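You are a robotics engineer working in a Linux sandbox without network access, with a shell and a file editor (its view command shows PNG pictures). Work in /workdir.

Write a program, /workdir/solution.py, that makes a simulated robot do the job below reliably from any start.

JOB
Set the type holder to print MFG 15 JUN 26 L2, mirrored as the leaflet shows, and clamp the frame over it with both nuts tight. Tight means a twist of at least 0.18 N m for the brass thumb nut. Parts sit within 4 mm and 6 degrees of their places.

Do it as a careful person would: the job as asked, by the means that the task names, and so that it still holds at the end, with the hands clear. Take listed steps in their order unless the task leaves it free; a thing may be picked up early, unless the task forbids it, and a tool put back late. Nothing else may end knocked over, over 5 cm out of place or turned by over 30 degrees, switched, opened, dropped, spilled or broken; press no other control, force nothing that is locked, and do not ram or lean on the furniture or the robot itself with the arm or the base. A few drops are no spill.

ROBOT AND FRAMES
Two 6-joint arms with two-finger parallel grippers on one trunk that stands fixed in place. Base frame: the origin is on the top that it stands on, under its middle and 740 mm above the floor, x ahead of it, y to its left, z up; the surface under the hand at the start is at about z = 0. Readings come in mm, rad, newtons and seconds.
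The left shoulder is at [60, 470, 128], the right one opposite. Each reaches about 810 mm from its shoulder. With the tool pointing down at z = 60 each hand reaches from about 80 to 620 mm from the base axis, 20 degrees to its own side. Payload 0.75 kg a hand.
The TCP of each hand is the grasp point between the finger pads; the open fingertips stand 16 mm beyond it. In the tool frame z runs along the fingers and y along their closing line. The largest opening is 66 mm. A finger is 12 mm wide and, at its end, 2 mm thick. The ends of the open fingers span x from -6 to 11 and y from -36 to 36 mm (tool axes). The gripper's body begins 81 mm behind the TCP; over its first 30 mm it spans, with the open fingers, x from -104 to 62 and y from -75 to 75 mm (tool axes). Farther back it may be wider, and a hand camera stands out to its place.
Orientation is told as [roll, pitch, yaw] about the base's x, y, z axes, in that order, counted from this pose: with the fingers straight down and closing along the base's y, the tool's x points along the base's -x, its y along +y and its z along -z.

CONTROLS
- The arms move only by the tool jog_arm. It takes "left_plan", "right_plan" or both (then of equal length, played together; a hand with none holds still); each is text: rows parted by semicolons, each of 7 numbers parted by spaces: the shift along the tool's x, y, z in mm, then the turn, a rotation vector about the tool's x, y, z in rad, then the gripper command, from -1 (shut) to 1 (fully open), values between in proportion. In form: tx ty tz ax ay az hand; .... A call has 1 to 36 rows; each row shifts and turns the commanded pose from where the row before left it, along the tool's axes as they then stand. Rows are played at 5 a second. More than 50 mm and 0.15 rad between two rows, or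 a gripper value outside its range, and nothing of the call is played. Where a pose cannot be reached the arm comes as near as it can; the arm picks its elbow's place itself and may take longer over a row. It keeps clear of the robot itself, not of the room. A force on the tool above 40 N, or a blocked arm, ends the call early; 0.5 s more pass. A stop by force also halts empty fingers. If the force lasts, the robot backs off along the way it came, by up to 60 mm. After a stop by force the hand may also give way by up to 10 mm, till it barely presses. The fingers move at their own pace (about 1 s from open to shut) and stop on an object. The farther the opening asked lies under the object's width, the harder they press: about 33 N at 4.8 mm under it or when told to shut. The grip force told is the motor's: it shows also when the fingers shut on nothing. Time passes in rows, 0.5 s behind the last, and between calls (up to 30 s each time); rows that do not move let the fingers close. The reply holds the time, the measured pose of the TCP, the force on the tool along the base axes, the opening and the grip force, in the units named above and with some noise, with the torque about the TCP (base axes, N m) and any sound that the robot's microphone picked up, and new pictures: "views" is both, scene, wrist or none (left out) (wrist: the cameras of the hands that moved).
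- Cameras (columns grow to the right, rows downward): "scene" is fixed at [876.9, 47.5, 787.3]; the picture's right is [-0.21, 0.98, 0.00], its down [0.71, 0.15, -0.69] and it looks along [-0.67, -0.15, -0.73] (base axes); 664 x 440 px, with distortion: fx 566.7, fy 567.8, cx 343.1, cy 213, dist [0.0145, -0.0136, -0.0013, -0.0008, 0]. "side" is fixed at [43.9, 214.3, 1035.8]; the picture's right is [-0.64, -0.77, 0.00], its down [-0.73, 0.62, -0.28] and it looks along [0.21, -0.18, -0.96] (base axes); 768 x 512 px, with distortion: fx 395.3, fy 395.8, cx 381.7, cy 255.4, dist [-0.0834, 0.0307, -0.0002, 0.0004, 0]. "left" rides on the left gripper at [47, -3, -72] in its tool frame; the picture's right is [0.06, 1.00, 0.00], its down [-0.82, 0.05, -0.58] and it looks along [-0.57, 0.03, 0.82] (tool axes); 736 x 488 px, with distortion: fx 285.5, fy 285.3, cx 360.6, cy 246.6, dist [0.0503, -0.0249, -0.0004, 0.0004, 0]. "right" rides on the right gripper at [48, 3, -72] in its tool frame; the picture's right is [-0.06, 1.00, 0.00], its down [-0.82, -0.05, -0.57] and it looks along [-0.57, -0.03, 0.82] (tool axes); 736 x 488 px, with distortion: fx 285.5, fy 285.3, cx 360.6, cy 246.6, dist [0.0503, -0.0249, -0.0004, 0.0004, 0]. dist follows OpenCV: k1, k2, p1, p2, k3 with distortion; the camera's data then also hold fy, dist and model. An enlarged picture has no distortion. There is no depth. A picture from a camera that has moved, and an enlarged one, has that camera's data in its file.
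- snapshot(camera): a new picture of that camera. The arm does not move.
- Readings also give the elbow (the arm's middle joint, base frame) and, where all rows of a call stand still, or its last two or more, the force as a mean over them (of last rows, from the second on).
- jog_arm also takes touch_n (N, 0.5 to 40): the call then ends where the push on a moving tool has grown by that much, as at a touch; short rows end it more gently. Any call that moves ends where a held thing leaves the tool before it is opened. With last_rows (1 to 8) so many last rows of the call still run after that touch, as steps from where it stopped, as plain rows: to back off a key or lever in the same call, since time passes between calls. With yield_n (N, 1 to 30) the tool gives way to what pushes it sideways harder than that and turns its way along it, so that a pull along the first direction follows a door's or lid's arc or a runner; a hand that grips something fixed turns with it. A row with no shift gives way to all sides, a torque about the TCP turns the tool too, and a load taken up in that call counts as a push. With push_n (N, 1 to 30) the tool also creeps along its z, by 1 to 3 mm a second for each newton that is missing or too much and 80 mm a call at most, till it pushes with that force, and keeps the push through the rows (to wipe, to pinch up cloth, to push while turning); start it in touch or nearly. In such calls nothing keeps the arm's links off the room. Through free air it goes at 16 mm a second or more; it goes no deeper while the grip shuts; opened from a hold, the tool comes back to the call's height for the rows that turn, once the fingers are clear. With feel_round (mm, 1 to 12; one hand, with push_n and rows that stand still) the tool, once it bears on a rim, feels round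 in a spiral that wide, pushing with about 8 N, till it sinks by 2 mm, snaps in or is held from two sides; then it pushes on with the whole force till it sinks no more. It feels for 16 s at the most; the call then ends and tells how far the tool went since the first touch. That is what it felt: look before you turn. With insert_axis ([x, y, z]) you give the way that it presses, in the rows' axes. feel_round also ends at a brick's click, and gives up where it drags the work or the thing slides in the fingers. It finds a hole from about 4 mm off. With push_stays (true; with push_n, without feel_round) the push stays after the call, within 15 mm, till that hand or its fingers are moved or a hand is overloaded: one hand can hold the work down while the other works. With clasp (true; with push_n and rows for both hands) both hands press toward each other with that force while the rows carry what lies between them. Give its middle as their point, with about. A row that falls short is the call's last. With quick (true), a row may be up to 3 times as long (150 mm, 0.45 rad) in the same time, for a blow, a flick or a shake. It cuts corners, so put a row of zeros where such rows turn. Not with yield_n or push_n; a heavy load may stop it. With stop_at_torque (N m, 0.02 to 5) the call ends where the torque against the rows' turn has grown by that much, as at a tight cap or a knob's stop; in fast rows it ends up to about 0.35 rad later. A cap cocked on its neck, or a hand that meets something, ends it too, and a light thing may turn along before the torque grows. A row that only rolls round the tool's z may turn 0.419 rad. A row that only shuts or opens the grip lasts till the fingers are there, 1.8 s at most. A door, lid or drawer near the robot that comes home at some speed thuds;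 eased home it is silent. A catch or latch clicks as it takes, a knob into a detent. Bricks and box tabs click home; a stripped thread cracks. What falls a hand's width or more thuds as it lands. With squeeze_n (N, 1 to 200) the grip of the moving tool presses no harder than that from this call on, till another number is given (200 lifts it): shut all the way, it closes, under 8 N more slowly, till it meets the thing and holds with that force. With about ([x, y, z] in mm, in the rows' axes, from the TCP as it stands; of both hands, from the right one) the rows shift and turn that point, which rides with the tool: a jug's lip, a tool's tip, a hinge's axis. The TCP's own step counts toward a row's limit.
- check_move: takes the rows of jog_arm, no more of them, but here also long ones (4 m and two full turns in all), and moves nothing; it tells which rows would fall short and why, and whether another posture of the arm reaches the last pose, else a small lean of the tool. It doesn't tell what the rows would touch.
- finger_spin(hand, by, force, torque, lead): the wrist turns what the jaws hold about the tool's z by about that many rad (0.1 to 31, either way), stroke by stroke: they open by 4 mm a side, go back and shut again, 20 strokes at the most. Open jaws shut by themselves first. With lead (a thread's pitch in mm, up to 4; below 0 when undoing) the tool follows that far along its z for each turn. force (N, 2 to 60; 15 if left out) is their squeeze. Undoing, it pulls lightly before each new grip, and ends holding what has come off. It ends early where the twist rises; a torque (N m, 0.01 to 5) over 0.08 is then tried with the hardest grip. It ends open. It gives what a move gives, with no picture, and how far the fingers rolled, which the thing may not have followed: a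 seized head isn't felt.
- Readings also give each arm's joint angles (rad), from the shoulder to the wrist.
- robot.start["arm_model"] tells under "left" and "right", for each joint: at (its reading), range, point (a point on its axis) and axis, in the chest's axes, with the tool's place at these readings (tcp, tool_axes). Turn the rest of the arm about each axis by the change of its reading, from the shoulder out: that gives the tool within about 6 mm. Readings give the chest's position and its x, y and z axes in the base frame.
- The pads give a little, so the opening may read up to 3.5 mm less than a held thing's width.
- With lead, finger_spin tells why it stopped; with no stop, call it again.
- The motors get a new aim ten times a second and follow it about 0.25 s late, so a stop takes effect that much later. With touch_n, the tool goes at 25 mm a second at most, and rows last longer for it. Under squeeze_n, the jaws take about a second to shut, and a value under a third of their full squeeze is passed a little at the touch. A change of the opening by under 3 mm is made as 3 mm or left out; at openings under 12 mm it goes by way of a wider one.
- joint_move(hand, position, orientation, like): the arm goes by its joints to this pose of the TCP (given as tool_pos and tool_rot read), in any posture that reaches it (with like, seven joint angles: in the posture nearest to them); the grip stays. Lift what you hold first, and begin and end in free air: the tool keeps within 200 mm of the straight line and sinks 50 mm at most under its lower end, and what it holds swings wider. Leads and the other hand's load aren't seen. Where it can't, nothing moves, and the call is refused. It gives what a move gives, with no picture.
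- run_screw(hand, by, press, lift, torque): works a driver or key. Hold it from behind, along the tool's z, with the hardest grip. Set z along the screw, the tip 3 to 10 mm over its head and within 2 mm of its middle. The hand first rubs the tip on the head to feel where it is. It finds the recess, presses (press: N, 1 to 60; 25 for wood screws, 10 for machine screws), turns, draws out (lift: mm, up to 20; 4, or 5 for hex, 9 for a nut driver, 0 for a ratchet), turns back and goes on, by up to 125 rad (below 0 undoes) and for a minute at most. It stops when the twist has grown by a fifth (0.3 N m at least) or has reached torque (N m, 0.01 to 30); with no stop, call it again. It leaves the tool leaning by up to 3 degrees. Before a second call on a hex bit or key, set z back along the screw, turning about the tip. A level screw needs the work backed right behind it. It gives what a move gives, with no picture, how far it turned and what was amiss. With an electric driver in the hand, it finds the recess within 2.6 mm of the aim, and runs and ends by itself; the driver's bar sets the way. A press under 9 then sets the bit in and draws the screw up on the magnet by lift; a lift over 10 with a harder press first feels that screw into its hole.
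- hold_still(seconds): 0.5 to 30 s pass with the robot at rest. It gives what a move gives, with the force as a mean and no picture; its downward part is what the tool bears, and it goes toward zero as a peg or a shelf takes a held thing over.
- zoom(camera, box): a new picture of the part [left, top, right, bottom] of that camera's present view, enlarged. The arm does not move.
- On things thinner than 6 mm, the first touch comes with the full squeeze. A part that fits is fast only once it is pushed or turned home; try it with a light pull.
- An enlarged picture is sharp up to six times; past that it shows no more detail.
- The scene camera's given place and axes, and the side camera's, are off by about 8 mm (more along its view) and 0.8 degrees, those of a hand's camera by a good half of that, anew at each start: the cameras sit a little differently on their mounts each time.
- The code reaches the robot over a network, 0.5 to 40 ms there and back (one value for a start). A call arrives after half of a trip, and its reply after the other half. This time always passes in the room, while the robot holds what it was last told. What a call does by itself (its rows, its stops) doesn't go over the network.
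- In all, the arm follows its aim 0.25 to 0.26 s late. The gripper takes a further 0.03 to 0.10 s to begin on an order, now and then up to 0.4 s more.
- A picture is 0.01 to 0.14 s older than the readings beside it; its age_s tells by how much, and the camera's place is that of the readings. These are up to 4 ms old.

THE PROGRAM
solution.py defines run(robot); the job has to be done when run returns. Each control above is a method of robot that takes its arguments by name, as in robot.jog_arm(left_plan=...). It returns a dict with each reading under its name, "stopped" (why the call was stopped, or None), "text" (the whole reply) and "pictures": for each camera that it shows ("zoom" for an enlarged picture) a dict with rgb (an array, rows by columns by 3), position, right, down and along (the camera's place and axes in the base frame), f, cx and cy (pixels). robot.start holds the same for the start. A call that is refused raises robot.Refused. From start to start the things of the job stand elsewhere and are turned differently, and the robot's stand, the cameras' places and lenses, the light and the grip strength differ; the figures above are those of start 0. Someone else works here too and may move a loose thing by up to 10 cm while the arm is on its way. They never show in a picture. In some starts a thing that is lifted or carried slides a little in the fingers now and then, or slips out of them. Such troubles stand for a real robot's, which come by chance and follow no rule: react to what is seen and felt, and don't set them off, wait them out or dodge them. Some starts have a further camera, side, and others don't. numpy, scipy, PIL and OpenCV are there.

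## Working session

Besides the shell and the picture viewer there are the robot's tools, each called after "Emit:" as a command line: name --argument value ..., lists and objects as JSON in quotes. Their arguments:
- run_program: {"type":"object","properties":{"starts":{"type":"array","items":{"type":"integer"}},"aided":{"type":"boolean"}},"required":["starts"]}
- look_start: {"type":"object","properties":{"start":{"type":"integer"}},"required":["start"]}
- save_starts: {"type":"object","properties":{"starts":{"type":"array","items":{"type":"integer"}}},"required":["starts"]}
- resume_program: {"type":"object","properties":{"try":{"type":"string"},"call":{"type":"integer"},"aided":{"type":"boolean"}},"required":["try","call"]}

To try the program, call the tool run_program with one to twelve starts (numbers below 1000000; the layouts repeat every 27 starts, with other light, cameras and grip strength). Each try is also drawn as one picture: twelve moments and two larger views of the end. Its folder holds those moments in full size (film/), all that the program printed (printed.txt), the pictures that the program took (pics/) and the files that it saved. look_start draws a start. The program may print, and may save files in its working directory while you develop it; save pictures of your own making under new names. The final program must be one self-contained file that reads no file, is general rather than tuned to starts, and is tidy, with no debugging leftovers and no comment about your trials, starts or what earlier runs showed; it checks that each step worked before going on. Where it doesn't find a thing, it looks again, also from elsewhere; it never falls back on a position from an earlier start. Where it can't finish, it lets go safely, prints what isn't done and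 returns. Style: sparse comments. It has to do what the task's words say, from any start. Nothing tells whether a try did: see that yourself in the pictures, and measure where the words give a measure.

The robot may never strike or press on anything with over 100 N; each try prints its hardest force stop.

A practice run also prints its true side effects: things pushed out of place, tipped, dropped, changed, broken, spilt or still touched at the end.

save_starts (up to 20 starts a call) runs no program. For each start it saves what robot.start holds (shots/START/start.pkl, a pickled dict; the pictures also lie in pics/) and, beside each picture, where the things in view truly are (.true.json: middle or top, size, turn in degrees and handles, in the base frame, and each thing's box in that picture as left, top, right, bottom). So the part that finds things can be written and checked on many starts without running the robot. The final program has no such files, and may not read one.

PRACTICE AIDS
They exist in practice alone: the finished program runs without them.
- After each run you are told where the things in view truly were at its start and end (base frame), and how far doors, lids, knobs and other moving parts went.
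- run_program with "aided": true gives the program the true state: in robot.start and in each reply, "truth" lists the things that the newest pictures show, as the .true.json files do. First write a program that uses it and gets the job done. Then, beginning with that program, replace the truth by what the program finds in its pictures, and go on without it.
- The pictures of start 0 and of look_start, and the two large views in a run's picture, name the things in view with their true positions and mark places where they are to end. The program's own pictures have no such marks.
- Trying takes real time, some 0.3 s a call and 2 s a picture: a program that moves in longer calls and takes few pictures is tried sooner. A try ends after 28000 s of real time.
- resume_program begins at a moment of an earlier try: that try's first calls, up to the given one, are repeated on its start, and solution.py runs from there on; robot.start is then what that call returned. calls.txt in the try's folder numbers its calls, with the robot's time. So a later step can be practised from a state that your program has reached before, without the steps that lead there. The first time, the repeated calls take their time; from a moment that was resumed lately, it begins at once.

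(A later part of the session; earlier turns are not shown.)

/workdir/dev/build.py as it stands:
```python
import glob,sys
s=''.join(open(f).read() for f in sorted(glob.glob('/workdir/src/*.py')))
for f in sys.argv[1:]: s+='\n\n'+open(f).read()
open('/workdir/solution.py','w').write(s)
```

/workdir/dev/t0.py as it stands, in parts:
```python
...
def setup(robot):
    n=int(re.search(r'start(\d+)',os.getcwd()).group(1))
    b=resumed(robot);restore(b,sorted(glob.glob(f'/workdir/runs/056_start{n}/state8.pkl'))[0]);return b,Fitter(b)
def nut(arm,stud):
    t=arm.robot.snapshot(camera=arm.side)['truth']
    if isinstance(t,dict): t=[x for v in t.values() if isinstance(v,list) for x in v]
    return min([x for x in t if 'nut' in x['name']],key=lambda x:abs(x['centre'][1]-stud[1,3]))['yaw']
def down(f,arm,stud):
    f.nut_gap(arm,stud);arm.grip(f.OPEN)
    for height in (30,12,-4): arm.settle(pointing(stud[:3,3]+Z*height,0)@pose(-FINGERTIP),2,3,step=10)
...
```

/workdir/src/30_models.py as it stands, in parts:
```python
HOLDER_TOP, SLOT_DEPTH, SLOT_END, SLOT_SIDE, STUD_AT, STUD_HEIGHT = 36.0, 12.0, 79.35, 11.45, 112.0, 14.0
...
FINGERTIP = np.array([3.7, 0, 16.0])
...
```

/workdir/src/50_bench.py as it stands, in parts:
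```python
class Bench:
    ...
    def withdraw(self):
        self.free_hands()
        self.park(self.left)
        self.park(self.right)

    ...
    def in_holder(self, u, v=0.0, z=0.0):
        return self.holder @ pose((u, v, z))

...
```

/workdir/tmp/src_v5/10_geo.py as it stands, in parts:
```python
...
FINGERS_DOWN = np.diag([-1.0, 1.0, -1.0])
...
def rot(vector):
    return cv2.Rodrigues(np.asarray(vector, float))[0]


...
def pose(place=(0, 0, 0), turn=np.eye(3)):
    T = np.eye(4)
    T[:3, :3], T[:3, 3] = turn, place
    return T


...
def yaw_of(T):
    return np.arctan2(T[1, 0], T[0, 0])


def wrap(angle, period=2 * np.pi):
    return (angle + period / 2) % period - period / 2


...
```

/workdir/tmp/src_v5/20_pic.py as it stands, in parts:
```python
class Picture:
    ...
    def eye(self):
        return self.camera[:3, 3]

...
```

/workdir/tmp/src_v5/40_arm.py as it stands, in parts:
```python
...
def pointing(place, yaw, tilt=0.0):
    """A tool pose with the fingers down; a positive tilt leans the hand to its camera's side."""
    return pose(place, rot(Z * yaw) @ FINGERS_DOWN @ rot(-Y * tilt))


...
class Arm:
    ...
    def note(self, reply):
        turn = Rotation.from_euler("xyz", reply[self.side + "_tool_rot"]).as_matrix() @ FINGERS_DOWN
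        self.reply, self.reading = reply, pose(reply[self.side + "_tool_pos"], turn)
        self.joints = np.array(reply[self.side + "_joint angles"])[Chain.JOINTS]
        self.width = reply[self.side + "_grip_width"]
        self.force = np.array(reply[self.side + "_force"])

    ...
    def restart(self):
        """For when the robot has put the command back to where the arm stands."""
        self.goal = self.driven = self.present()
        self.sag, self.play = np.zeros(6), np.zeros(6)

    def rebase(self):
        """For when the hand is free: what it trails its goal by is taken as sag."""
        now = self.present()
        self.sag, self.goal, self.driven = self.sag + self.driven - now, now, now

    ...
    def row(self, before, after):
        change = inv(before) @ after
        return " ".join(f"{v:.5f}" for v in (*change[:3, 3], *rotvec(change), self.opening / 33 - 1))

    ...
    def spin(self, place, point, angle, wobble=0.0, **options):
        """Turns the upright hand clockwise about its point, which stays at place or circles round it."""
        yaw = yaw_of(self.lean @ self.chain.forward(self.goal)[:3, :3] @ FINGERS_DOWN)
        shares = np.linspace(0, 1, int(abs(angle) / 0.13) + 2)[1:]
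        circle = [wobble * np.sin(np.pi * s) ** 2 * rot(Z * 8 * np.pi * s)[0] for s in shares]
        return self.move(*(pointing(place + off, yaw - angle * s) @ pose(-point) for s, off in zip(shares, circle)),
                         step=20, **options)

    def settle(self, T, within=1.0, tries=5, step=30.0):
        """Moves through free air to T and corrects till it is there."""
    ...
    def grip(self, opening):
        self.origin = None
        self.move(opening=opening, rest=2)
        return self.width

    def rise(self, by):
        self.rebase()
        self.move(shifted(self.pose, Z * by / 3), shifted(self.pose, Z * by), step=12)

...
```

```bash
cd /workdir && ls src dev && wc -l src/* && cat src/80_nuts.py
```

```text
dev:
build.py
callat.py
d1.py
d2.py
debug.py
e1.py
e2.py
e3.py
e4.py
e5.py
e6.py
e7.py
e8.py
e9.py
f1.py
f2.py
f3.py
j1.py
k1.py
lg.sh
lib.py
m1.py
m2.py
m3.py
m4.py
m5.py
m6.py
m7.py
map.py
meas.py
n1.py
n2.py
n3.py
r1.py
resume.py
s1.py
s2.py
s3.py
s4.py
sub.py
t0.py
t1.py
t2.py
t3.py
t_f1.py
t_flip.py
t_load.py
t_load2.py
t_load3.py
t_ly.py
t_rim.py
tight.py
w1.py
w2.py
w3.py
w4.py
w5.py
x0.py

src:
10_geo.py
20_pic.py
30_models.py
35_find.py
40_arm.py
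50_bench.py
55_fallen.py
60_sorts.py
70_frame.py
80_nuts.py
90_run.py
   73 src/10_geo.py
  211 src/20_pic.py
  277 src/30_models.py
  193 src/35_find.py
  302 src/40_arm.py
  218 src/50_bench.py
   95 src/55_fallen.py
  204 src/60_sorts.py
  150 src/70_frame.py
  248 src/80_nuts.py
   34 src/90_run.py
 2005 total


class Fitter:
    """Screws the nuts down, each with the arm on its side."""

    OPEN, CARRY, STROKE = 44.0, 110.0, 4.5
    # A weak grip slips round the nut before the higher twist is reached.
    SEATING, TWISTS = 0.13, (0.27, 0.27, 0.27, 0.2, 0.2, 0.14, 0.14)

    def __init__(self, bench):
        self.bench = bench
        self.loose, self.turned = [], {}

    def survey(self, wanted):
        """Looks the table over till so many loose nuts are known, each with the picture that shows it."""
        bench, self.loose, spots = self.bench, [], []
        x, y = bench.holder[:2, 3]
        views = [(bench.right, x - 5, y - 50, 240), (bench.right, 210, -280, 300), (bench.right, 70, -220, 270),
                 (bench.right, 370, -280, 280), (bench.right, 130, -90, 260), (bench.right, x + 70, y - 60, 250),
                 (bench.left, x - 20, y + 130, 250), (bench.left, 80, 200, 270), (bench.left, 330, 250, 280)]
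        for arm, *view in views:
            picture = bench.overview(arm, *view)
            spots += patches(picture, yellowness(picture) > 0.26, NUT_RADIUS)
            for rough in find_nuts(picture):
                if all(norm((rough.pose - T)[:2, 3]) > 24 for T, _ in self.loose):
                    for fit in find_nuts(arm.look(rough.pose[:3, 3], 110)):
                        if norm((fit.pose - rough.pose)[:2, 3]) < 10 and bench.beside_holder(fit.pose):
                            self.loose.append((pose((*rough.pose[:2, 3], NUT_HEIGHT)), picture))
            if len(self.loose) >= wanted:
                return
        if not self.loose:
            raise Trouble("a nut had fallen" if self.rescue(spots) else "no loose nut was found")

    def rescue(self, spots, floor=2.0):
        """Brings a nut that lies awkwardly at one of these spots to a bare one. Tells whether there was any."""
        bench = self.bench
        for arm in (bench.right, bench.left):
            near = [spot for spot in spots if (spot[1] > bench.holder[1, 3] / 2) == (arm is bench.left)]
            if Righter(bench, arm).rescue(nut_lies(), near, floor) is not None:
                return True
        return False

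    def clear_holder(self, arm):
        """Takes away a nut that has landed on the holder or against it."""
        bench = self.bench
        bench.above_holder(arm)
        bench.sight_holder(arm, 8, model=line_edges(bench.row, framed_edges), least=0.35)
        picture = bench.look_past_studs(arm, bench.holder[:3, 3], 220)
        for floor, size in ((HOLDER_TOP + 8, (130, 24)), (2, (142, 56))):
            spots = patches(picture, yellowness(picture) > 0.26, floor + 9)
            if self.rescue([spot for spot in spots if not bench.beside_holder(pose(spot), size)], floor):
                return

    @staticmethod
    def hold(yaw, tilt=0.0):
        """The hand's pose in a nut's frame, with the nut's middle between the fingertips."""
        return pointing((0, 0, -NUT_HEIGHT / 2), yaw, tilt) @ pose((3 - 6 * abs(tilt)) * Z - FINGERTIP)

    def best_hold(self, arm, T, picture, tilts, bend=0.8):
        """The hold that leaves the most room for the fingers and the hand, if there is one."""
        green, wall = greenness(picture), self.bench.wall(picture, T)
        landing = np.array([(x, side * y, 0) for x in (-3, 10) for y in (21, 27, 33) for side in (-1, 1)])
        holds = []
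        for tilt in tilts:
            for yaw in np.arange(24) * np.pi / 12:
                grasp = T @ self.hold(yaw, tilt)
                spots = picture.pixels(carry(grasp, landing) * (1, 1, 0))
                bare = np.where(picture.shows(spots), picture.sample(spots, green) > 0.06, 0.7).mean()
                room = self.bench.clearance(grasp, self.OPEN, wall)
                if room > 2:
                    holds.append((min(room, 22) + 50 * bare - 25 * abs(tilt) + 2 * np.cos(yaw - arm.easy_yaw), yaw, tilt))
        return next((self.hold(yaw, tilt) for _, yaw, tilt in sorted(holds, reverse=True)
                     if self.bench.can_take(arm, T @ self.hold(yaw, tilt), self.CARRY, bend)), None)

    def pick(self, arm, T, hold):
        arm.opening = self.OPEN
        self.bench.travel(arm, shifted(T @ hold, Z * 70), self.CARRY, 6)
        fit = min(find_nuts(arm.look(T[:3, 3], 140), T[2, 3] - NUT_HEIGHT),
                  key=lambda fit: norm((fit.pose - T)[:2, 3]), default=None)
        if fit is None or norm((fit.pose - T)[:2, 3]) > 30:
            raise Trouble("the nut isn't where it was")
        T = pose(fit.pose[:3, 3])
        arm.settle(shifted(T @ hold, Z * 24), 2.5, 2)
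        picture = arm.look(carry(T, (0, 0, -5)), 90)
        fit = Fit(picture, nut_edges, T, [3, 3, 3, 0.01, 0.01, 1e-4]).search(3)
        if fit.score < 0.4:
            raise Trouble("the nut wasn't seen clearly")
        T = pose(fit.pose[:3, 3])
        self.bench.take(arm, T @ hold, T)
        if not self.gripped(arm):
            raise Trouble("the nut isn't in the fingers")
        return not upside_down(picture, T)

    @staticmethod
    def gripped(arm):
        return 21.5 < arm.width < 28

    def check_held(self, arm, hold):
        picture = arm.look(carry(arm.load, (0, 0, -5)), 90)
        outline = partial(nut_edges, rim=False)
        if not self.gripped(arm) or arm.measure_load(picture, outline, [2, 1.5, 2, 0.03, 0.03, 1e-4]) < 0.4:
            raise Trouble("the nut isn't seen in the fingers")
        slide = carry(inv(arm.held), FINGERTIP) - carry(hold, FINGERTIP)
        if abs(slide).max() > 5.5 or norm(np.cross(arm.held[:3, 2], hold[2, :3])) > 0.12:
            raise Trouble("the nut has slid in the fingers")

    def relay(self, arm, T, picture):
        """Brings a nut to where this arm can take it upright."""
        bench = self.bench
        leans = (0, -0.2, 0.2, -0.4, 0.4, -0.6, 0.6)
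        for carrier, tilts in ((bench.other(arm), [0]), (arm, leans), (bench.other(arm), leans)):
            bench.clear_for(carrier)
            hold = self.best_hold(carrier, T, picture, tilts)
            if hold is not None:
                break
        else:
            raise Trouble("a nut is out of reach")
        tilt = -np.arcsin(hold[2, 0])
        aim = np.array([170, 0 if carrier is not arm else arm.chain.shoulder[1] * 0.4])
        for x in (150, bench.holder[0, 3] + 60):
            view = bench.overview(carrier, x, aim[1] + carrier.chain.shoulder[1] * 0.1)
            spots = bench.bare_spots(view, 36)
            for spot in spots[np.argsort(np.linalg.norm((spots - aim) * (0.5, 1), axis=1))][:90:3]:
                stage = pose((*spot, NUT_HEIGHT))
                if arm.reaches(stage @ self.hold(arm.easy_yaw), bend=0.95):
                    landing = self.best_hold(carrier, stage, view, [tilt])
                    if landing is not None and bench.clearance(stage @ self.hold(0), self.OPEN) > 8:
                        self.pick(carrier, T, hold)
                        bench.put_down(carrier, stage @ landing, self.CARRY)
                        return stage, view
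        raise Trouble("there is no room to hand a nut over")

    def start_thread(self, arm, stud, hold):
        """Sets the nut on the stud, gives it its first turn and tries it with a light pull."""
        bench, top = self.bench, stud[:3, 3]
        yaw = min((0, np.pi), key=lambda yaw: (arm.chain.wound(arm.joints_for(pointing(top + 20 * Z, yaw))) + 2.6) % (2 * np.pi))

        def at(back, height):
            return pointing(top + Z * height, yaw) @ pose(-X * back - point)

        point = carry(arm.held, (0, 0, -NUT_HEIGHT))
        bench.travel(arm, at(22, 50), self.CARRY, 8, step=25)
        self.check_held(arm, hold)
        point = carry(arm.held, (0, 0, -NUT_HEIGHT))
        bench.sight_holder(arm, 6, carry(arm.load, nut_corners()), model=line_edges(bench.row, framed_edges))
        arm.settle(at(20, 15), 2.5, 2, step=10)
        nut = carry(arm.load, nut_corners())
        bench.sight_holder(arm, 2, nut, model=line_edges(bench.row, framed_edges))
        picture = arm.look(top, 60)
        fit = Fit(picture, stud_edges, stud, [1.5, 1.5, 0.3, 1e-4, 1e-4, 1e-4], free=picture.without(nut)).search(3)
        if fit.score > 0.4:
            arm.correct(stud @ inv(fit.pose))
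        arm.settle(at(0, 11), 1.5, 2, step=8)
        arm.settle(at(0, 3.5), 0.9, 4, step=5)
        origin, arm.origin = arm.origin, None
        arm.move(at(0, -5), step=2)
        arm.spin(top - 5 * Z, point, min(2.7 - arm.chain.wound(arm.joints), self.STROKE), wobble=3)
        arm.move(pose(top + 8 * Z - arm.pose[:3, :3] @ point, arm.pose[:3, :3]), step=4)
        if not self.gripped(arm):
            raise Trouble("the nut left the fingers")
        if carry(arm.pose, point)[2] - top[2] > 3:
            arm.origin = origin
            return False
        arm.move(pose(top - 2 * Z - arm.pose[:3, :3] @ point, arm.pose[:3, :3]), step=4)
        return True

    def stroke(self, arm, stud, angle, twist):
        """Takes a fresh grip on the nut and turns it by angle or up to that twist. Gives why it stopped."""
        place = stud[:3, 3] - 4 * Z
        arm.grip(38)
        arm.rebase()
        wound = arm.chain.wound(arm.joints)
        arm.spin(place, FINGERTIP, np.clip(wound - 0.3, -self.STROKE / 2, self.STROKE / 2 - angle) - wound)
        arm.settle(pointing(place, yaw_of(arm.pose @ pose(turn=FINGERS_DOWN))) @ pose(-FINGERTIP), 2.2, 2, step=5)
        arm.grip(0)
        if not self.gripped(arm):
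            del self.turned[arm]
            raise Trouble("the nut isn't on its stud")
        return arm.spin(place, FINGERTIP, angle, stop_at_torque=twist)

    def run_down(self, arm, stud):
        """Turns the nut till it seats, then in short strokes till it holds against the twist."""
        seatings = 0
        for _ in range(18):
            if self.stroke(arm, stud, self.STROKE, self.SEATING):
                for twist in self.TWISTS:
                    if "torque" in self.stroke(arm, stud, 0.45, twist) and self.gripped(arm):
                        return
                seatings += 1
                if seatings == 3:
                    break
            else:
                self.turned[arm] += self.STROKE
        raise Trouble("the nut didn't get tight")

    def nut_gap(self, arm, stud):
        """How far a nut on this stud is seen to stand above the frame; None if there is none."""
        bench, top = self.bench, stud[:3, 3]
        seat = shifted(stud, Z * (FRAME_THICKNESS + NUT_HEIGHT - STUD_HEIGHT))
        bench.clear_for(arm)
        bench.travel(arm, pointing(top + (-35, 0, 75), 0), 125, 8)
        bench.sight_holder(arm, 8, carry(seat, nut_corners()), model=line_edges(bench.row, framed_edges))
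        bench.sight_holder(arm, 1, carry(seat, nut_corners()), model=line_edges(bench.row, holder_base))
        picture = arm.look(top, 90)
        for fit in find_nuts(picture, seat[2, 3] - NUT_HEIGHT + 3):
            ray = fit.pose[:3, 3] - picture.eye
            point = picture.eye + ray * ((top - picture.eye)[:2] @ ray[:2]) / (ray[:2] @ ray[:2])
            if norm((point - top)[:2]) < 5 and -6 < point[2] - seat[2, 3] < 14:
                return point[2] - seat[2, 3]
        return None

    def fetch(self, arm):
        bench = self.bench
        if bench.setbacks:
            self.clear_holder(arm)
        if bench.setbacks or not self.loose:
            self.survey(2 - len(self.turned))
        self.loose.sort(key=lambda nut: nut[0][1, 3] * np.sign(arm.chain.shoulder[1]))
        T, picture = self.loose.pop()
        for bend in (0.98, 0.8):
            bench.clear_for(arm)
            hold = self.best_hold(arm, T, picture, [0], bend)
            if hold is not None:
                if self.pick(arm, T, hold):
                    return hold
                Righter(bench, arm).turn_nut_over()
                raise Trouble("the nut lay upside down")
            if bend > 0.8:
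                T, picture = self.relay(arm, T, picture)
        raise Trouble("the nut is out of reach")

    def fasten(self, arm, u):
        stud = self.bench.in_holder(u, 0, STUD_HEIGHT)
        if self.bench.setbacks and (self.nut_gap(arm, stud) is not None or arm in self.turned):
            arm.grip(self.OPEN)
            for height in (30, 12, -4):
                arm.settle(pointing(stud[:3, 3] + Z * height, 0) @ pose(-FINGERTIP), 2, 3, step=10)
        else:
            hold = self.fetch(arm)
            if not any(self.start_thread(arm, stud, hold) for _ in range(4)):
                raise Trouble("the nut didn't take on its stud")
        self.turned.setdefault(arm, 0.0)
        self.run_down(arm, stud)
        arm.grip(38)
        arm.rise(60)
        gap = self.nut_gap(arm, stud)
        if gap is None or gap > (8 if self.turned[arm] > 6.5 * self.STROKE else 5):
            raise Trouble("the nut isn't down on the frame")
```

```bash
cd /workdir && cat src/90_run.py && cat dev/t0.py && cat dev/t1.py && cat dev/tight.py && cat dev/resume.py
```

```text
def persist(bench, step, tries=12):
    """Repeats a step till it works. Tells whether it did."""
    for bench.setbacks in range(tries):
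        try:
            if bench.problem:
                bench.free_hands()
            step()
            bench.problem = None
            return True
        except Exception as error:
            bench.problem = error
    return False


def run(robot):
    bench = Bench(robot)
    compositor, framer, fitter = Compositor(bench), Framer(bench), Fitter(bench)
    steps = [("finding the holder", bench.prepare),
             *((f"setting {name}", partial(compositor.step, k)) for k, name in enumerate(LINE)),
             ("laying the frame", framer.fit_frame)]
    nuts = [(f"tightening the {arm.side} nut", partial(fitter.fasten, arm, u))
            for arm, u in ((bench.right, STUD_AT), (bench.left, -STUD_AT))]
    for k, (_, step) in enumerate(steps):
        if not persist(bench, step):
            print(f"Stopped: {bench.problem}. Not done: {', '.join(name for name, _ in steps[k:] + nuts)}.")
            break
    else:
        for name, step in nuts:
            if not persist(bench, step):
                print(f"Not done: {name}: {bench.problem}.")
    if not persist(bench, bench.withdraw):
        print(f"The hands may not be clear: {bench.problem}.")
import glob
def setup(robot):
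    n=int(re.search(r'start(\d+)',os.getcwd()).group(1))
    b=resumed(robot);restore(b,sorted(glob.glob(f'/workdir/runs/056_start{n}/state8.pkl'))[0]);return b,Fitter(b)
def nut(arm,stud):
    t=arm.robot.snapshot(camera=arm.side)['truth']
    if isinstance(t,dict): t=[x for v in t.values() if isinstance(v,list) for x in v]
    return min([x for x in t if 'nut' in x['name']],key=lambda x:abs(x['centre'][1]-stud[1,3]))['yaw']
def down(f,arm,stud):
    f.nut_gap(arm,stud);arm.grip(f.OPEN)
    for height in (30,12,-4): arm.settle(pointing(stud[:3,3]+Z*height,0)@pose(-FINGERTIP),2,3,step=10)
def put(arm,stud,depth,point):
    arm.grip(38);arm.rebase();T=pointing(stud[:3,3]-depth*Z,0)@pose(-np.array(point));arm.settle(T,0.7,5,step=8)
def loosen(arm,stud,a=0.7):
    put(arm,stud,6,FINGERTIP);arm.grip(0);arm.spin(stud[:3,3]-6*Z,FINGERTIP,-a);arm.grip(38)
def put(arm,stud,depth,point):
    point=np.array(point);arm.grip(38);arm.rebase();place=stud[:3,3]-depth*Z
    arm.spin(place,point,wrap(yaw_of(arm.pose@pose(turn=FINGERS_DOWN))));arm.settle(pointing(place,0)@pose(-np.array(point)),1.2,3,step=8)
def turn(arm,point,angle,per,**k):
    n=int(round(angle/per));c=pose(np.array(point))@pose(turn=rot(Z*per))@pose(-np.array(point))
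    r=arm.robot.jog_arm(**{arm.side+'_plan':';'.join([arm.row(np.eye(4),c)]*n)},views='none',**k);arm.note(r);arm.restart();return r['stopped']
def run(robot):
    b,f=setup(robot)
    for arm,u in ((b.right,STUD_AT),(b.left,-STUD_AT)):
        stud=b.in_holder(u,0,STUD_HEIGHT);down(f,arm,stud);a0=nut(arm,stud);print(arm.side,a0)
        for tq in (0.04,0.08,0.12,0.16,0.2,0.25,0.3,0.08,0.16,0.25):
            for _ in range(4):
                a=nut(arm,stud)
                if a-a0>24: break
                put(arm,stud,4,FINGERTIP);arm.grip(0);turn(arm,FINGERTIP,-max(np.radians(32-(a-a0)),0.1),-0.1)
            put(arm,stud,4,FINGERTIP);arm.grip(0);s=turn(arm,FINGERTIP,0.9,0.025,stop_at_torque=tq)
            print(tq,a,'->',nut(arm,stud),'stop' if s else 'none',f"hand {np.degrees(-yaw_of(arm.pose@pose(turn=FINGERS_DOWN))):.0f} M{arm.reply[arm.side+'_moment'][2]:.2f}")
        for k in range(3):
            put(arm,stud,4,FINGERTIP);arm.grip(0);turn(arm,FINGERTIP,0.24,0.12)
            print(nut(arm,stud),arm.reply[arm.side+'_moment'][2],*[robot.hold_still(seconds=0.5)[arm.side+'_moment'][2] for _ in range(8)])
        arm.grip(38);arm.rise(70)
    b.withdraw()
import sys,re,glob
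for r in sorted(glob.glob('/workdir/runs/'+sys.argv[1]+'*')):
    out=[];cur=[];seated=False;last=None
    for l in open(r+'/log.txt'):
        if 'spin<stroke' in l:
            g=re.search(r' w([\d.]+) g(\d+)',l);w=float(g.group(1))
            if w>30: continue
            m=re.search(r'M\[[^,]*, [^,]*, ([^]]*)\]',l)
            if 'STOP' in l: seated=True;cur.append(('T' if 'torque' in l else 'F')+m.group(1))
            elif seated: cur.append('slip')
            last=g.group(2)
        if l.startswith('gap') and cur: out.append(f"g{last} "+' '.join(cur)+' gap '+l[4:8]);cur=[];seated=False
    print(r.split('_')[-1],' | '.join(out))
import pickle,os,re
class Wrap:
    def __init__(s,robot):
        s._r=robot;n=int(re.search(r'start(\d+)',os.getcwd()).group(1))
        s.start=dict(pickle.load(open(f'/workdir/shots/{n if n<40 else n%27}/start.pkl','rb')))
        s.start.update({k:v for k,v in robot.hold_still(seconds=0.5).items() if k.startswith(('left_','right_'))})
    def __getattr__(s,k): return getattr(s._r,k)
def resumed(robot):
    w=Wrap(robot);b=Bench(w)
    for a in (b.left,b.right):
        width=a.width;a.width=66;a.calibrate(Picture(w.start['pictures'][a.side]));a.width=width
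    return b
def keep(b):
    pickle.dump((b.holder,b.row,[(a.offset,a.lean,a.mount) for a in(b.left,b.right)]),open('state.pkl','wb'))
def restore(b,path):
    b.holder,b.row,arms=pickle.load(open(path,'rb'))
    for a,(a_o,a_l,a_m) in zip((b.left,b.right),arms): a.offset,a.lean,a.mount=a_o,a_l,a_m
```

```bash
cd /workdir && cat src/40_arm.py && python3 dev/tight.py 056
```

```text
class Trouble(Exception):
    """A step did not work."""


class OutOfReach(Trouble):
    pass


def pointing(place, yaw, tilt=0.0):
    """A tool pose with the fingers down; a positive tilt leans the hand to its camera's side."""
    return pose(place, rot(Z * yaw) @ FINGERS_DOWN @ rot(-Y * tilt))


def between(a, b, share, turn):
    return pose(a[:3, 3] + (b[:3, 3] - a[:3, 3]) * share, rot(turn * share) @ a[:3, :3])


class Chain:
    """An arm's kinematics."""

    JOINTS = [0, 1, 3, 4, 5, 6]

    def __init__(self, model, chest):
        self.zero = np.array(model["at"])[self.JOINTS]
        self.low, self.high = np.array(model["range"])[self.JOINTS].T
        self.points = carry(chest, np.array(model["point"])[self.JOINTS])
        self.axes = unit(np.array(model["axis"])[self.JOINTS]) @ chest[:3, :3].T
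        self.tool = chest @ pose(model["tcp"], upright(model["tool_axes"]))
        self.shoulder = self.points[1]
        self.roll_sense = np.sign(self.axes[5] @ self.tool[:3, 2])

    def links(self, joints):
        T, out = np.eye(4), []
        for point, axis, angle in zip(self.points, self.axes, joints - self.zero):
            turn = rot(axis * angle)
            T = T @ pose(point - turn @ point, turn)
            out.append(T)
        return np.array(out)

    def forward(self, joints):
        return self.links(joints)[-1] @ self.tool

    def solve(self, T, joints):
        for _ in range(40):
            links = self.links(joints)
            now = links[-1] @ self.tool
            axes = np.einsum("kij,kj->ki", links[:, :3, :3], self.axes)
            points = np.einsum("kij,kj->ki", links[:, :3, :3], self.points) + links[:, :3, 3]
            J = np.hstack([np.cross(axes, now[:3, 3] - points) / 300, axes]).T
            miss = np.r_[(T[:3, 3] - now[:3, 3]) / 300, rotvec(T[:3, :3] @ now[:3, :3].T)]
            if abs(miss).max() < 2e-5:
                return joints
            step = np.linalg.solve(J.T @ J + 1e-6 * np.eye(6), J.T @ miss)
            joints = joints + step * min(1, 0.35 / abs(step).max())
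        return None

    def guess(self, T):
        """Joint angles from which solve finds the usual posture for this pose."""
        out = T[:3, 3] - 200 * T[:3, 2] - self.shoulder
        home = self.tool[:3, 3] - self.shoulder
        swing = wrap(np.arctan2(out[1], out[0]) - np.arctan2(home[1], home[0])) * np.sign(self.axes[0, 2])
        joints = np.array([self.zero[0] + swing, 0.3, 1.4, 0, 1.4, 0])
        now = self.forward(joints)
        joints[5] = wrap(np.arctan2(T[:3, 0] @ now[:3, 1], T[:3, 0] @ now[:3, 0]) * self.roll_sense)
        return joints

    def wound(self, joints):
        """How far the wrist is turned clockwise from the middle of its range."""
        return joints[5] * self.roll_sense

    def room(self, joints):
        """How far the nearest joint is from its end."""
        if joints is None:
            return -1.0
        return min((joints - self.low - [0, 0, 0.1, 0, 0, 0]).min(), (self.high - joints).min())


class Arm:
    """One arm, moved in true poses: it makes up for its joints' friction and its readings' error."""

    def __init__(self, robot, side):
        start = robot.start
        self.robot, self.side = robot, side
        self.chain = Chain(start["arm_model"][side], pose(start["chest position"], upright(start["chest axes"])))
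        self.easy_yaw = -np.sign(self.chain.shoulder[1]) * np.pi / 2
        self.offset, self.lean = np.zeros(3), np.eye(3)
        self.told_mount = inv(self.chain.tool) @ Picture(start["pictures"][side]).told
        self.mount = self.told_mount
        self.note(start)
        self.opening = self.opened = min(self.width, 66.0)
        self.held = self.origin = None
        self.restart()

    def note(self, reply):
        turn = Rotation.from_euler("xyz", reply[self.side + "_tool_rot"]).as_matrix() @ FINGERS_DOWN
        self.reply, self.reading = reply, pose(reply[self.side + "_tool_pos"], turn)
        self.joints = np.array(reply[self.side + "_joint angles"])[Chain.JOINTS]
        self.width = reply[self.side + "_grip_width"]
        self.force = np.array(reply[self.side + "_force"])

    @property
    def pose(self):
        return self.as_true(self.reading)

    def as_true(self, T):
        return pose(T[:3, 3] + self.offset, self.lean @ T[:3, :3])

    def as_read(self, T):
        return pose(T[:3, 3] - self.offset, self.lean.T @ T[:3, :3])

    def correct(self, error):
        """Takes it that the hand truly is at error @ pose."""
        true = error @ self.pose
        self.offset, self.lean = true[:3, 3] - self.reading[:3, 3], true[:3, :3] @ self.reading[:3, :3].T

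    def level_by(self, T, point=(0, 0, 0)):
        """Corrects the readings by a thing that is seen at T and is known to be level. Gives its pose."""
        pivot = carry(T, point)
        error = pose(pivot, levelling(T[:3, 2])) @ pose(-pivot)
        self.correct(error)
        return error @ T

    def joints_for(self, T):
        return self.chain.solve(self.as_read(T), self.chain.guess(self.as_read(T)))

    def reaches(self, *poses, bend=0.6):
        """Whether the arm gets to these poses with its elbow bent by at least that much."""
        return all(self.chain.room(joints) > 0.04 and joints[2] > bend for joints in map(self.joints_for, poses))

    def present(self):
        joints = self.chain.solve(self.reading, self.joints)
        return self.joints if joints is None else joints

    def friction(self, joints):
        """How far each joint trails its command; at the shoulder that grows with the load."""
        out = norm((self.chain.forward(joints)[:3, 3] - self.chain.shoulder)[:2]) / 550
        return np.array([4.5, 3 + 9.5 * out ** 1.5, 6.5, 2.5, 1, 3]) * 1e-3

    def restart(self):
        """For when the robot has put the command back to where the arm stands."""
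        self.goal = self.driven = self.present()
        self.sag, self.play = np.zeros(6), np.zeros(6)

    def rebase(self):
        """For when the hand is free: what it trails its goal by is taken as sag."""
        now = self.present()
        self.sag, self.goal, self.driven = self.sag + self.driven - now, now, now

    def command(self):
        return self.chain.forward(self.driven + self.sag + self.play)

    def row(self, before, after):
        change = inv(before) @ after
        return " ".join(f"{v:.5f}" for v in (*change[:3, 3], *rotvec(change), self.opening / 33 - 1))

    def can_go(self, *stops):
        """Whether the arm gets through these poses without meeting the robot."""
        try:
            path = self.path(stops, 40.0)
        except OutOfReach:
            return False
        poses = [self.chain.forward(joints) for joints in [self.goal] + path[::-(len(path) // 12 + 1)][::-1]]
        plan = ";".join(self.row(a, b) for a, b in zip(poses, poses[1:]))
        return "short" not in self.robot.check_move(**{self.side + "_plan": plan})["text"]

    def path(self, stops, step):
        joints, out = self.goal, []
        for stop in stops:
            a, b = self.chain.forward(joints), self.as_read(stop)
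            turn = rotvec(b[:3, :3] @ a[:3, :3].T)
            for turn in (turn, turn - 2 * np.pi * unit(turn))[:1 + (norm(turn) > 1)]:
                rows = int(max(norm(b[:3, 3] - a[:3, 3]) / step, norm(turn) / min(step / 150, 0.133))) + 1
                shares = np.arange(1, rows + 1) / rows
                if rows > 3:
                    shares = np.r_[shares[0] / 3, shares[:-1], 1 - shares[0] / 3, 1]
                leg = [joints]
                for share in shares:
                    leg.append(self.chain.solve(between(a, b, share, turn), leg[-1]))
                    if self.chain.room(leg[-1]) < min(0.0, self.chain.room(joints)):
                        break
                else:
                    break
            else:
                raise OutOfReach(f"the {self.side} hand can't reach {np.round(stop[:3, 3])}")
            out, joints = out + leg[1:], leg[-1]
        return out

    def move(self, *stops, step=30.0, rest=1, opening=None, **options):
        """Goes on from the last goal through these poses. With options, a stop is no trouble and is told."""
        if opening is not None:
            self.opened, self.opening = self.opening or self.opened, opening
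        path, rows = self.path(stops, step), []
        for joints in path + [path[-1] if path else self.goal] * rest:
            before, change = self.command(), joints - self.driven
            moves = (abs(change) > 1.5e-3) | (change * self.play > 0)
            self.play = np.where(moves, np.sign(change) * self.friction(joints), self.play)
            self.goal, self.driven = joints, np.where(moves, joints, self.driven)
            after = self.command()
            turn = rotvec(after[:3, :3] @ before[:3, :3].T)
            poses = [before, between(before, after, 0.5, turn), after] if norm(turn) > 0.148 else [before, after]
            rows += [self.row(a, b) for a, b in zip(poses, poses[1:])]
        stop = ""
        for first in range(0, len(rows), 36):
            plan = {self.side + "_plan": ";".join(rows[first:first + 36])}
            self.note(self.robot.jog_arm(**plan, views="none", **options))
            stop = self.reply["stopped"] or ("short of its goal" if "short by" in self.reply["text"] else "")
            if "left the tool" in stop or self.width < 5:
                stop, self.origin = stop or ("" if self.origin is None else "nothing is held"), None
            if stop:
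                self.restart()
                if not options:
                    raise Trouble(f"the {self.side} hand: {stop}")
                break
        return stop

    def spin(self, place, point, angle, wobble=0.0, **options):
        """Turns the upright hand clockwise about its point, which stays at place or circles round it."""
        yaw = yaw_of(self.lean @ self.chain.forward(self.goal)[:3, :3] @ FINGERS_DOWN)
        shares = np.linspace(0, 1, int(abs(angle) / 0.13) + 2)[1:]
        circle = [wobble * np.sin(np.pi * s) ** 2 * rot(Z * 8 * np.pi * s)[0] for s in shares]
        return self.move(*(pointing(place + off, yaw - angle * s) @ pose(-point) for s, off in zip(shares, circle)),
                         step=20, **options)

    def settle(self, T, within=1.0, tries=5, step=30.0):
        """Moves through free air to T and corrects till it is there."""
        for _ in range(tries):
            miss = inv(T) @ self.pose
            if norm(miss[:3, 3]) < within and norm(rotvec(miss)) < 0.012 * max(within, 0.7):
                return
            self.rebase()
            self.move(T, step=step)

    def lower(self, most):
        """Goes straight down till the hand bears on something, and eases off. Tells whether it does."""
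        self.rebase()
        start = self.pose
        self.move(shifted(start, -Z * 5), step=3)
        unloaded = max(self.force[2], 3)
        for depth in np.arange(10, most + 5, 5):
            before = self.pose[2, 3]
            self.move(shifted(start, -Z * depth), step=3)
            if before - self.pose[2, 3] < 2.5 or self.force[2] > unloaded + 8:
                self.move(shifted(start, Z * (self.pose[2, 3] - start[2, 3] - 1)), step=3)
                return True
        return False

    def grip(self, opening):
        self.origin = None
        self.move(opening=opening, rest=2)
        return self.width

    def rise(self, by):
        self.rebase()
        self.move(shifted(self.pose, Z * by / 3), shifted(self.pose, Z * by), step=12)

    def look(self, point=None, span=0.0):
        """A picture from the hand's camera; with a point, an enlarged one of span mm around it."""
        if point is None:
            data = self.robot.snapshot(camera=self.side)["pictures"][self.side]
        else:
            wide = Picture(self.robot.start["pictures"][self.side], self.pose @ self.mount)
            size = np.array([wide.w, wide.h]) * np.clip(span * wide.scale(point) / wide.h, 1 / 6, 1)
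            corner = np.clip(wide.pixels(point) - size / 2, 0, (wide.w, wide.h) - size)
            data = self.robot.zoom(camera=self.side, box=[int(v) for v in (*corner, *(corner + size))])
            data = data["pictures"]["zoom"]
        picture = Picture(data)
        self.reading = picture.told @ inv(self.told_mount)
        picture.camera = self.pose @ self.mount
        picture.whole = picture.free
        picture.free = picture.without(*(carry(self.pose, finger_corners(self.width, side)) for side in (-1, 1)),
                                       grow=int(picture.K[0, 0] / 90))
        return picture

    def measure_load(self, picture, model, spread, pivot=(0, 0, 0)):
        """Fits the held thing, which may have slid and swung between the fingers. Gives the fit's score."""
        def fit(slide, swing):
            guess = pose(FINGERTIP + slide * Z, rot(Y * swing)) @ pose(-FINGERTIP) @ self.held
            return Fit(picture, model, self.pose @ guess, spread, pivot).search(3)

        still = fit(0, 0)
        slid = max((fit(slide, swing) for slide in (1, 5) for swing in (-0.2, 0, 0.2)), key=lambda fit: fit.score)
        best = slid if slid.score > still.score + 0.15 else still
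        if best.score > 0.4:
            self.held = inv(self.pose) @ best.pose
        return best.score

    @property
    def load(self):
        return self.pose @ self.held

    def calibrate(self, picture):
        """Finds the camera's true place on the hand from the fingers in its picture."""
        picture.camera = self.told_mount
        fits = [Fit(picture, finger_edges(self.width), pose(Z * z), [5, 4, 3, 0.01, 0.01, 0.01]).search(3)
                for z in (-5, 0, 5)]
        best = max(fits, key=lambda fit: fit.score)
        best = Fit(picture, best.model, pose(best.pose[:3, 3]), [5, 5, 5, 0.01, 0.01, 0.01]).refine()
        if best.score > 0.7:
            self.mount = inv(best.pose) @ self.told_mount
        return best.score
start108 g30 T-0.2 T-0.17 gap 1.84
start109 g20 T-0.21 slip slip slip slip slip slip T-0.16 gap 3.07 | g20 T-0.3 slip slip slip slip slip T-0.28 gap 1.13
start111 g33 T-0.31 slip T-0.19 gap 3.27 | g33 T-0.36 T-0.15 gap 2.64
start114 g33 T-0.3 slip T-0.14 gap 1.69 | g34 T-0.28 slip T-0.16 gap 1.71
start118 g28 T-0.31 slip T-0.18 gap 2.80 | g28 T-0.32 slip slip slip T-0.1 gap 3.97
start119 g21 T-0.26 slip slip slip slip slip T-0.16 gap 2.49 | g22 T-0.23 slip slip slip slip slip T-0.19 gap 2.27
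start120 g33 T-0.2 T-0.22 gap 1.43 | g33 T-0.17 T-0.12 gap 2.14
start121 g30 T-0.23 T0.03 gap 1.45 | g30 T-0.25 T-0.23 gap 2.26
start123 g26 T-0.22 slip slip slip slip T-0.14 gap 1.85 | g26 T-0.24 slip slip slip T-0.13 gap 4.76
start125 g33 T-0.24 slip slip slip T-0.19 gap 2.42 | g33 T-0.37 T-0.01 gap 1.95
start126 g33 T-0.39 T-0.12 gap 3.06 | g33 T-0.22 slip slip T-0.28 gap 2.21
start127 g33 T-0.23 T-0.25 gap 1.27 | g33 T-0.26 T-0.17 gap 0.85
```

```bash
cd /workdir && grep -il "crack" runs/*/log.txt | head; cat > dev/t4.py <<'EOF'
def put(arm,stud,depth,point):
    point=np.array(point);arm.grip(38);arm.rebase();place=stud[:3,3]-depth*Z
    arm.spin(place,point,wrap(yaw_of(arm.pose@pose(turn=FINGERS_DOWN))));arm.settle(pointing(place,0)@pose(-np.array(point)),1.2,3,step=8)
def turn(arm,point,angle,per,**k):
    n=int(round(angle/per));c=pose(np.array(point))@pose(turn=rot(Z*per))@pose(-np.array(point))
    r=arm.robot.jog_arm(**{arm.side+'_plan':';'.join([arm.row(np.eye(4),c)]*n)},views='none',**k);arm.note(r);arm.restart();return r['stopped']
def squeeze(arm,F):
    arm.opening=0
    r=arm.robot.jog_arm(**{arm.side+'_plan':';'.join([arm.row(np.eye(4),np.eye(4))]*8)},views='none',squeeze_n=F);arm.note(r)
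    return r[arm.side+'_finger_force']
def run(robot):
    b,f=setup(robot)
    for arm,u in ((b.right,STUD_AT),(b.left,-STUD_AT)):
        stud=b.in_holder(u,0,STUD_HEIGHT);down(f,arm,stud);a0=nut(arm,stud);print(arm.side,a0)
        for depth in (4,6):
            for _ in range(4):
                a=nut(arm,stud)
                if a-a0>34: break
                put(arm,stud,4,FINGERTIP);squeeze(arm,200);turn(arm,FINGERTIP,-max(np.radians(42-(a-a0)),0.1),-0.1)
            out=[]
            for F in (3,6,10,15,20,26,200):
                s=''
                for k in range(3 if F==3 else 2):
                    put(arm,stud,depth,FINGERTIP);g=squeeze(arm,F);turn(arm,FINGERTIP,0.48,0.12);m=arm.reply[arm.side+'_moment'][2]
                    s+=f" {nut(arm,stud)}({m:.2f})"
                out.append(f"g{g:.0f}:{s}")
            print('depth',depth,' | '.join(out))
        squeeze(arm,200);arm.grip(38);arm.rise(70)
    b.withdraw()
EOF
python3 dev/build.py dev/resume.py dev/t0.py dev/t4.py dev/debug.py
```

```text
(no output)
```

Emit:
resume_program --try "056_start111" --call 504 --aided true

```text
start 111: the program ran to its end; ended at 1600 s after 498 calls; force stops 0; side effects: none; picture: runs/066_start111/film.png
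truly, at the start (base frame, mm): mfg type middle [346.0, 297.0, 19.0], turned -97.0 degrees; figure one type middle [228.0, 253.0, 19.0], turned -97.0 degrees; figure five type middle [276.0, 188.0, 19.0], turned -97.0 degrees; june type middle [297.0, 361.0, 19.0], turned -97.0 degrees; figure two type middle [242.0, 368.0, 19.0], turned -97.0 degrees; figure six type middle [332.0, 182.0, 19.0], turned -97.0 degrees; letter l type middle [290.0, 303.0, 19.0], turned -97.0 degrees; figure two type middle [339.0, 239.0, 19.0], turned -97.0 degrees; clamp frame middle [311.0, -348.0, 17.0], turned -59.0 degrees; brass thumb nut middle [339.0, -58.0, 6.0], turned 25.0 degrees; brass thumb nut middle [341.0, -112.0, 6.0], turned 76.0 degrees; figure three type middle [353.0, 354.0, 19.0], turned -97.0 degrees; leaflet middle [552.0, 35.0, 133.0], turned -92.0 degrees; exp type middle [221.0, 195.0, 19.0], turned -97.0 degrees; type case middle [287.0, 275.0, 6.0], turned -97.0 degrees; figure seven type middle [235.0, 310.0, 19.0], turned -97.0 degrees
truly, at the end (base frame, mm): mfg type middle [285.0, -61.0, 39.0], turned -90.0 degrees; figure one type middle [285.0, -36.0, 39.0], turned -90.0 degrees; figure five type middle [285.0, -22.0, 39.0], turned -90.0 degrees; june type middle [285.0, 3.0, 39.0], turned -90.0 degrees; figure two type middle [285.0, 28.0, 39.0], turned -90.0 degrees; figure six type middle [285.0, 42.0, 39.0], turned -90.0 degrees; letter l type middle [285.0, 56.0, 39.0], turned -90.0 degrees; figure two type middle [285.0, 70.0, 39.0], turned -90.0 degrees; clamp frame middle [284.0, 0.0, 39.0], turned -90.0 degrees; brass thumb nut middle [285.0, 112.0, 47.0], turned 91.0 degrees; brass thumb nut middle [285.0, -112.0, 47.0], turned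 76.0 degrees; figure seven type middle [235.0, 310.0, 19.0], turned -97.0 degrees; july type middle [283.0, 246.0, 19.0], turned -97.0 degrees; frame rest middle [311.0, -349.0, 7.0], turned -59.0 degrees; figure three type middle [353.0, 354.0, 19.0], turned -97.0 degrees; type case middle [287.0, 275.0, 6.0], turned -97.0 degrees
right 78.0
depth 4 g4: 98.0(0.17) 97.0(0.14) 96.0(0.10) | g7: 94.0(0.12) 92.0(0.26) | g10: 91.0(0.21) 91.0(0.19) | g16: 86.0(0.30) 86.0(0.29) | g19: 84.0(0.37) 84.0(0.27) | g25: 83.0(0.39) 83.0(0.40) | g33: 79.0(0.39) 76.0(0.30)
depth 6 g2: 101.0(0.16) 97.0(0.13) 93.0(0.18) | g8: 93.0(0.14) 92.0(0.19) | g9: 89.0(0.24) 89.0(0.24) | g16: 85.0(0.30) 85.0(0.32) | g18: 84.0(0.40) 79.0(0.28) | g26: 78.0(0.32) 78.0(0.36) | g33: 76.0(0.28) 76.0(0.18)
left 93.0
depth 4 g4: 112.0(0.19) 112.0(0.16) 112.0(0.21) | g6: 108.0(0.17) 107.0(0.17) | g9: 104.0(0.16) 104.0(0.12) | g13: 101.0(0.21) 100.0(0.21) | g19: 98.0(0.28) 98.0(0.24) | g23: 95.0(0.35) 95.0(0.29) | g33: 92.0(0.43) 91.0(0.47)
depth 6 g4: 112.0(0.15) 111.0(0.16) 111.0(0.17) | g6: 108.0(0.17) 108.0(0.19) | g10: 102.0(0.23) 102.0(0.20) | g13: 102.0(0.22) 102.0(0.21) | g19: 98.0(0.22) 98.0(0.22) | g23: 95.0(0.33) 95.0(0.26) | g33: 92.0(0.44) 92.0(0.45)
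```

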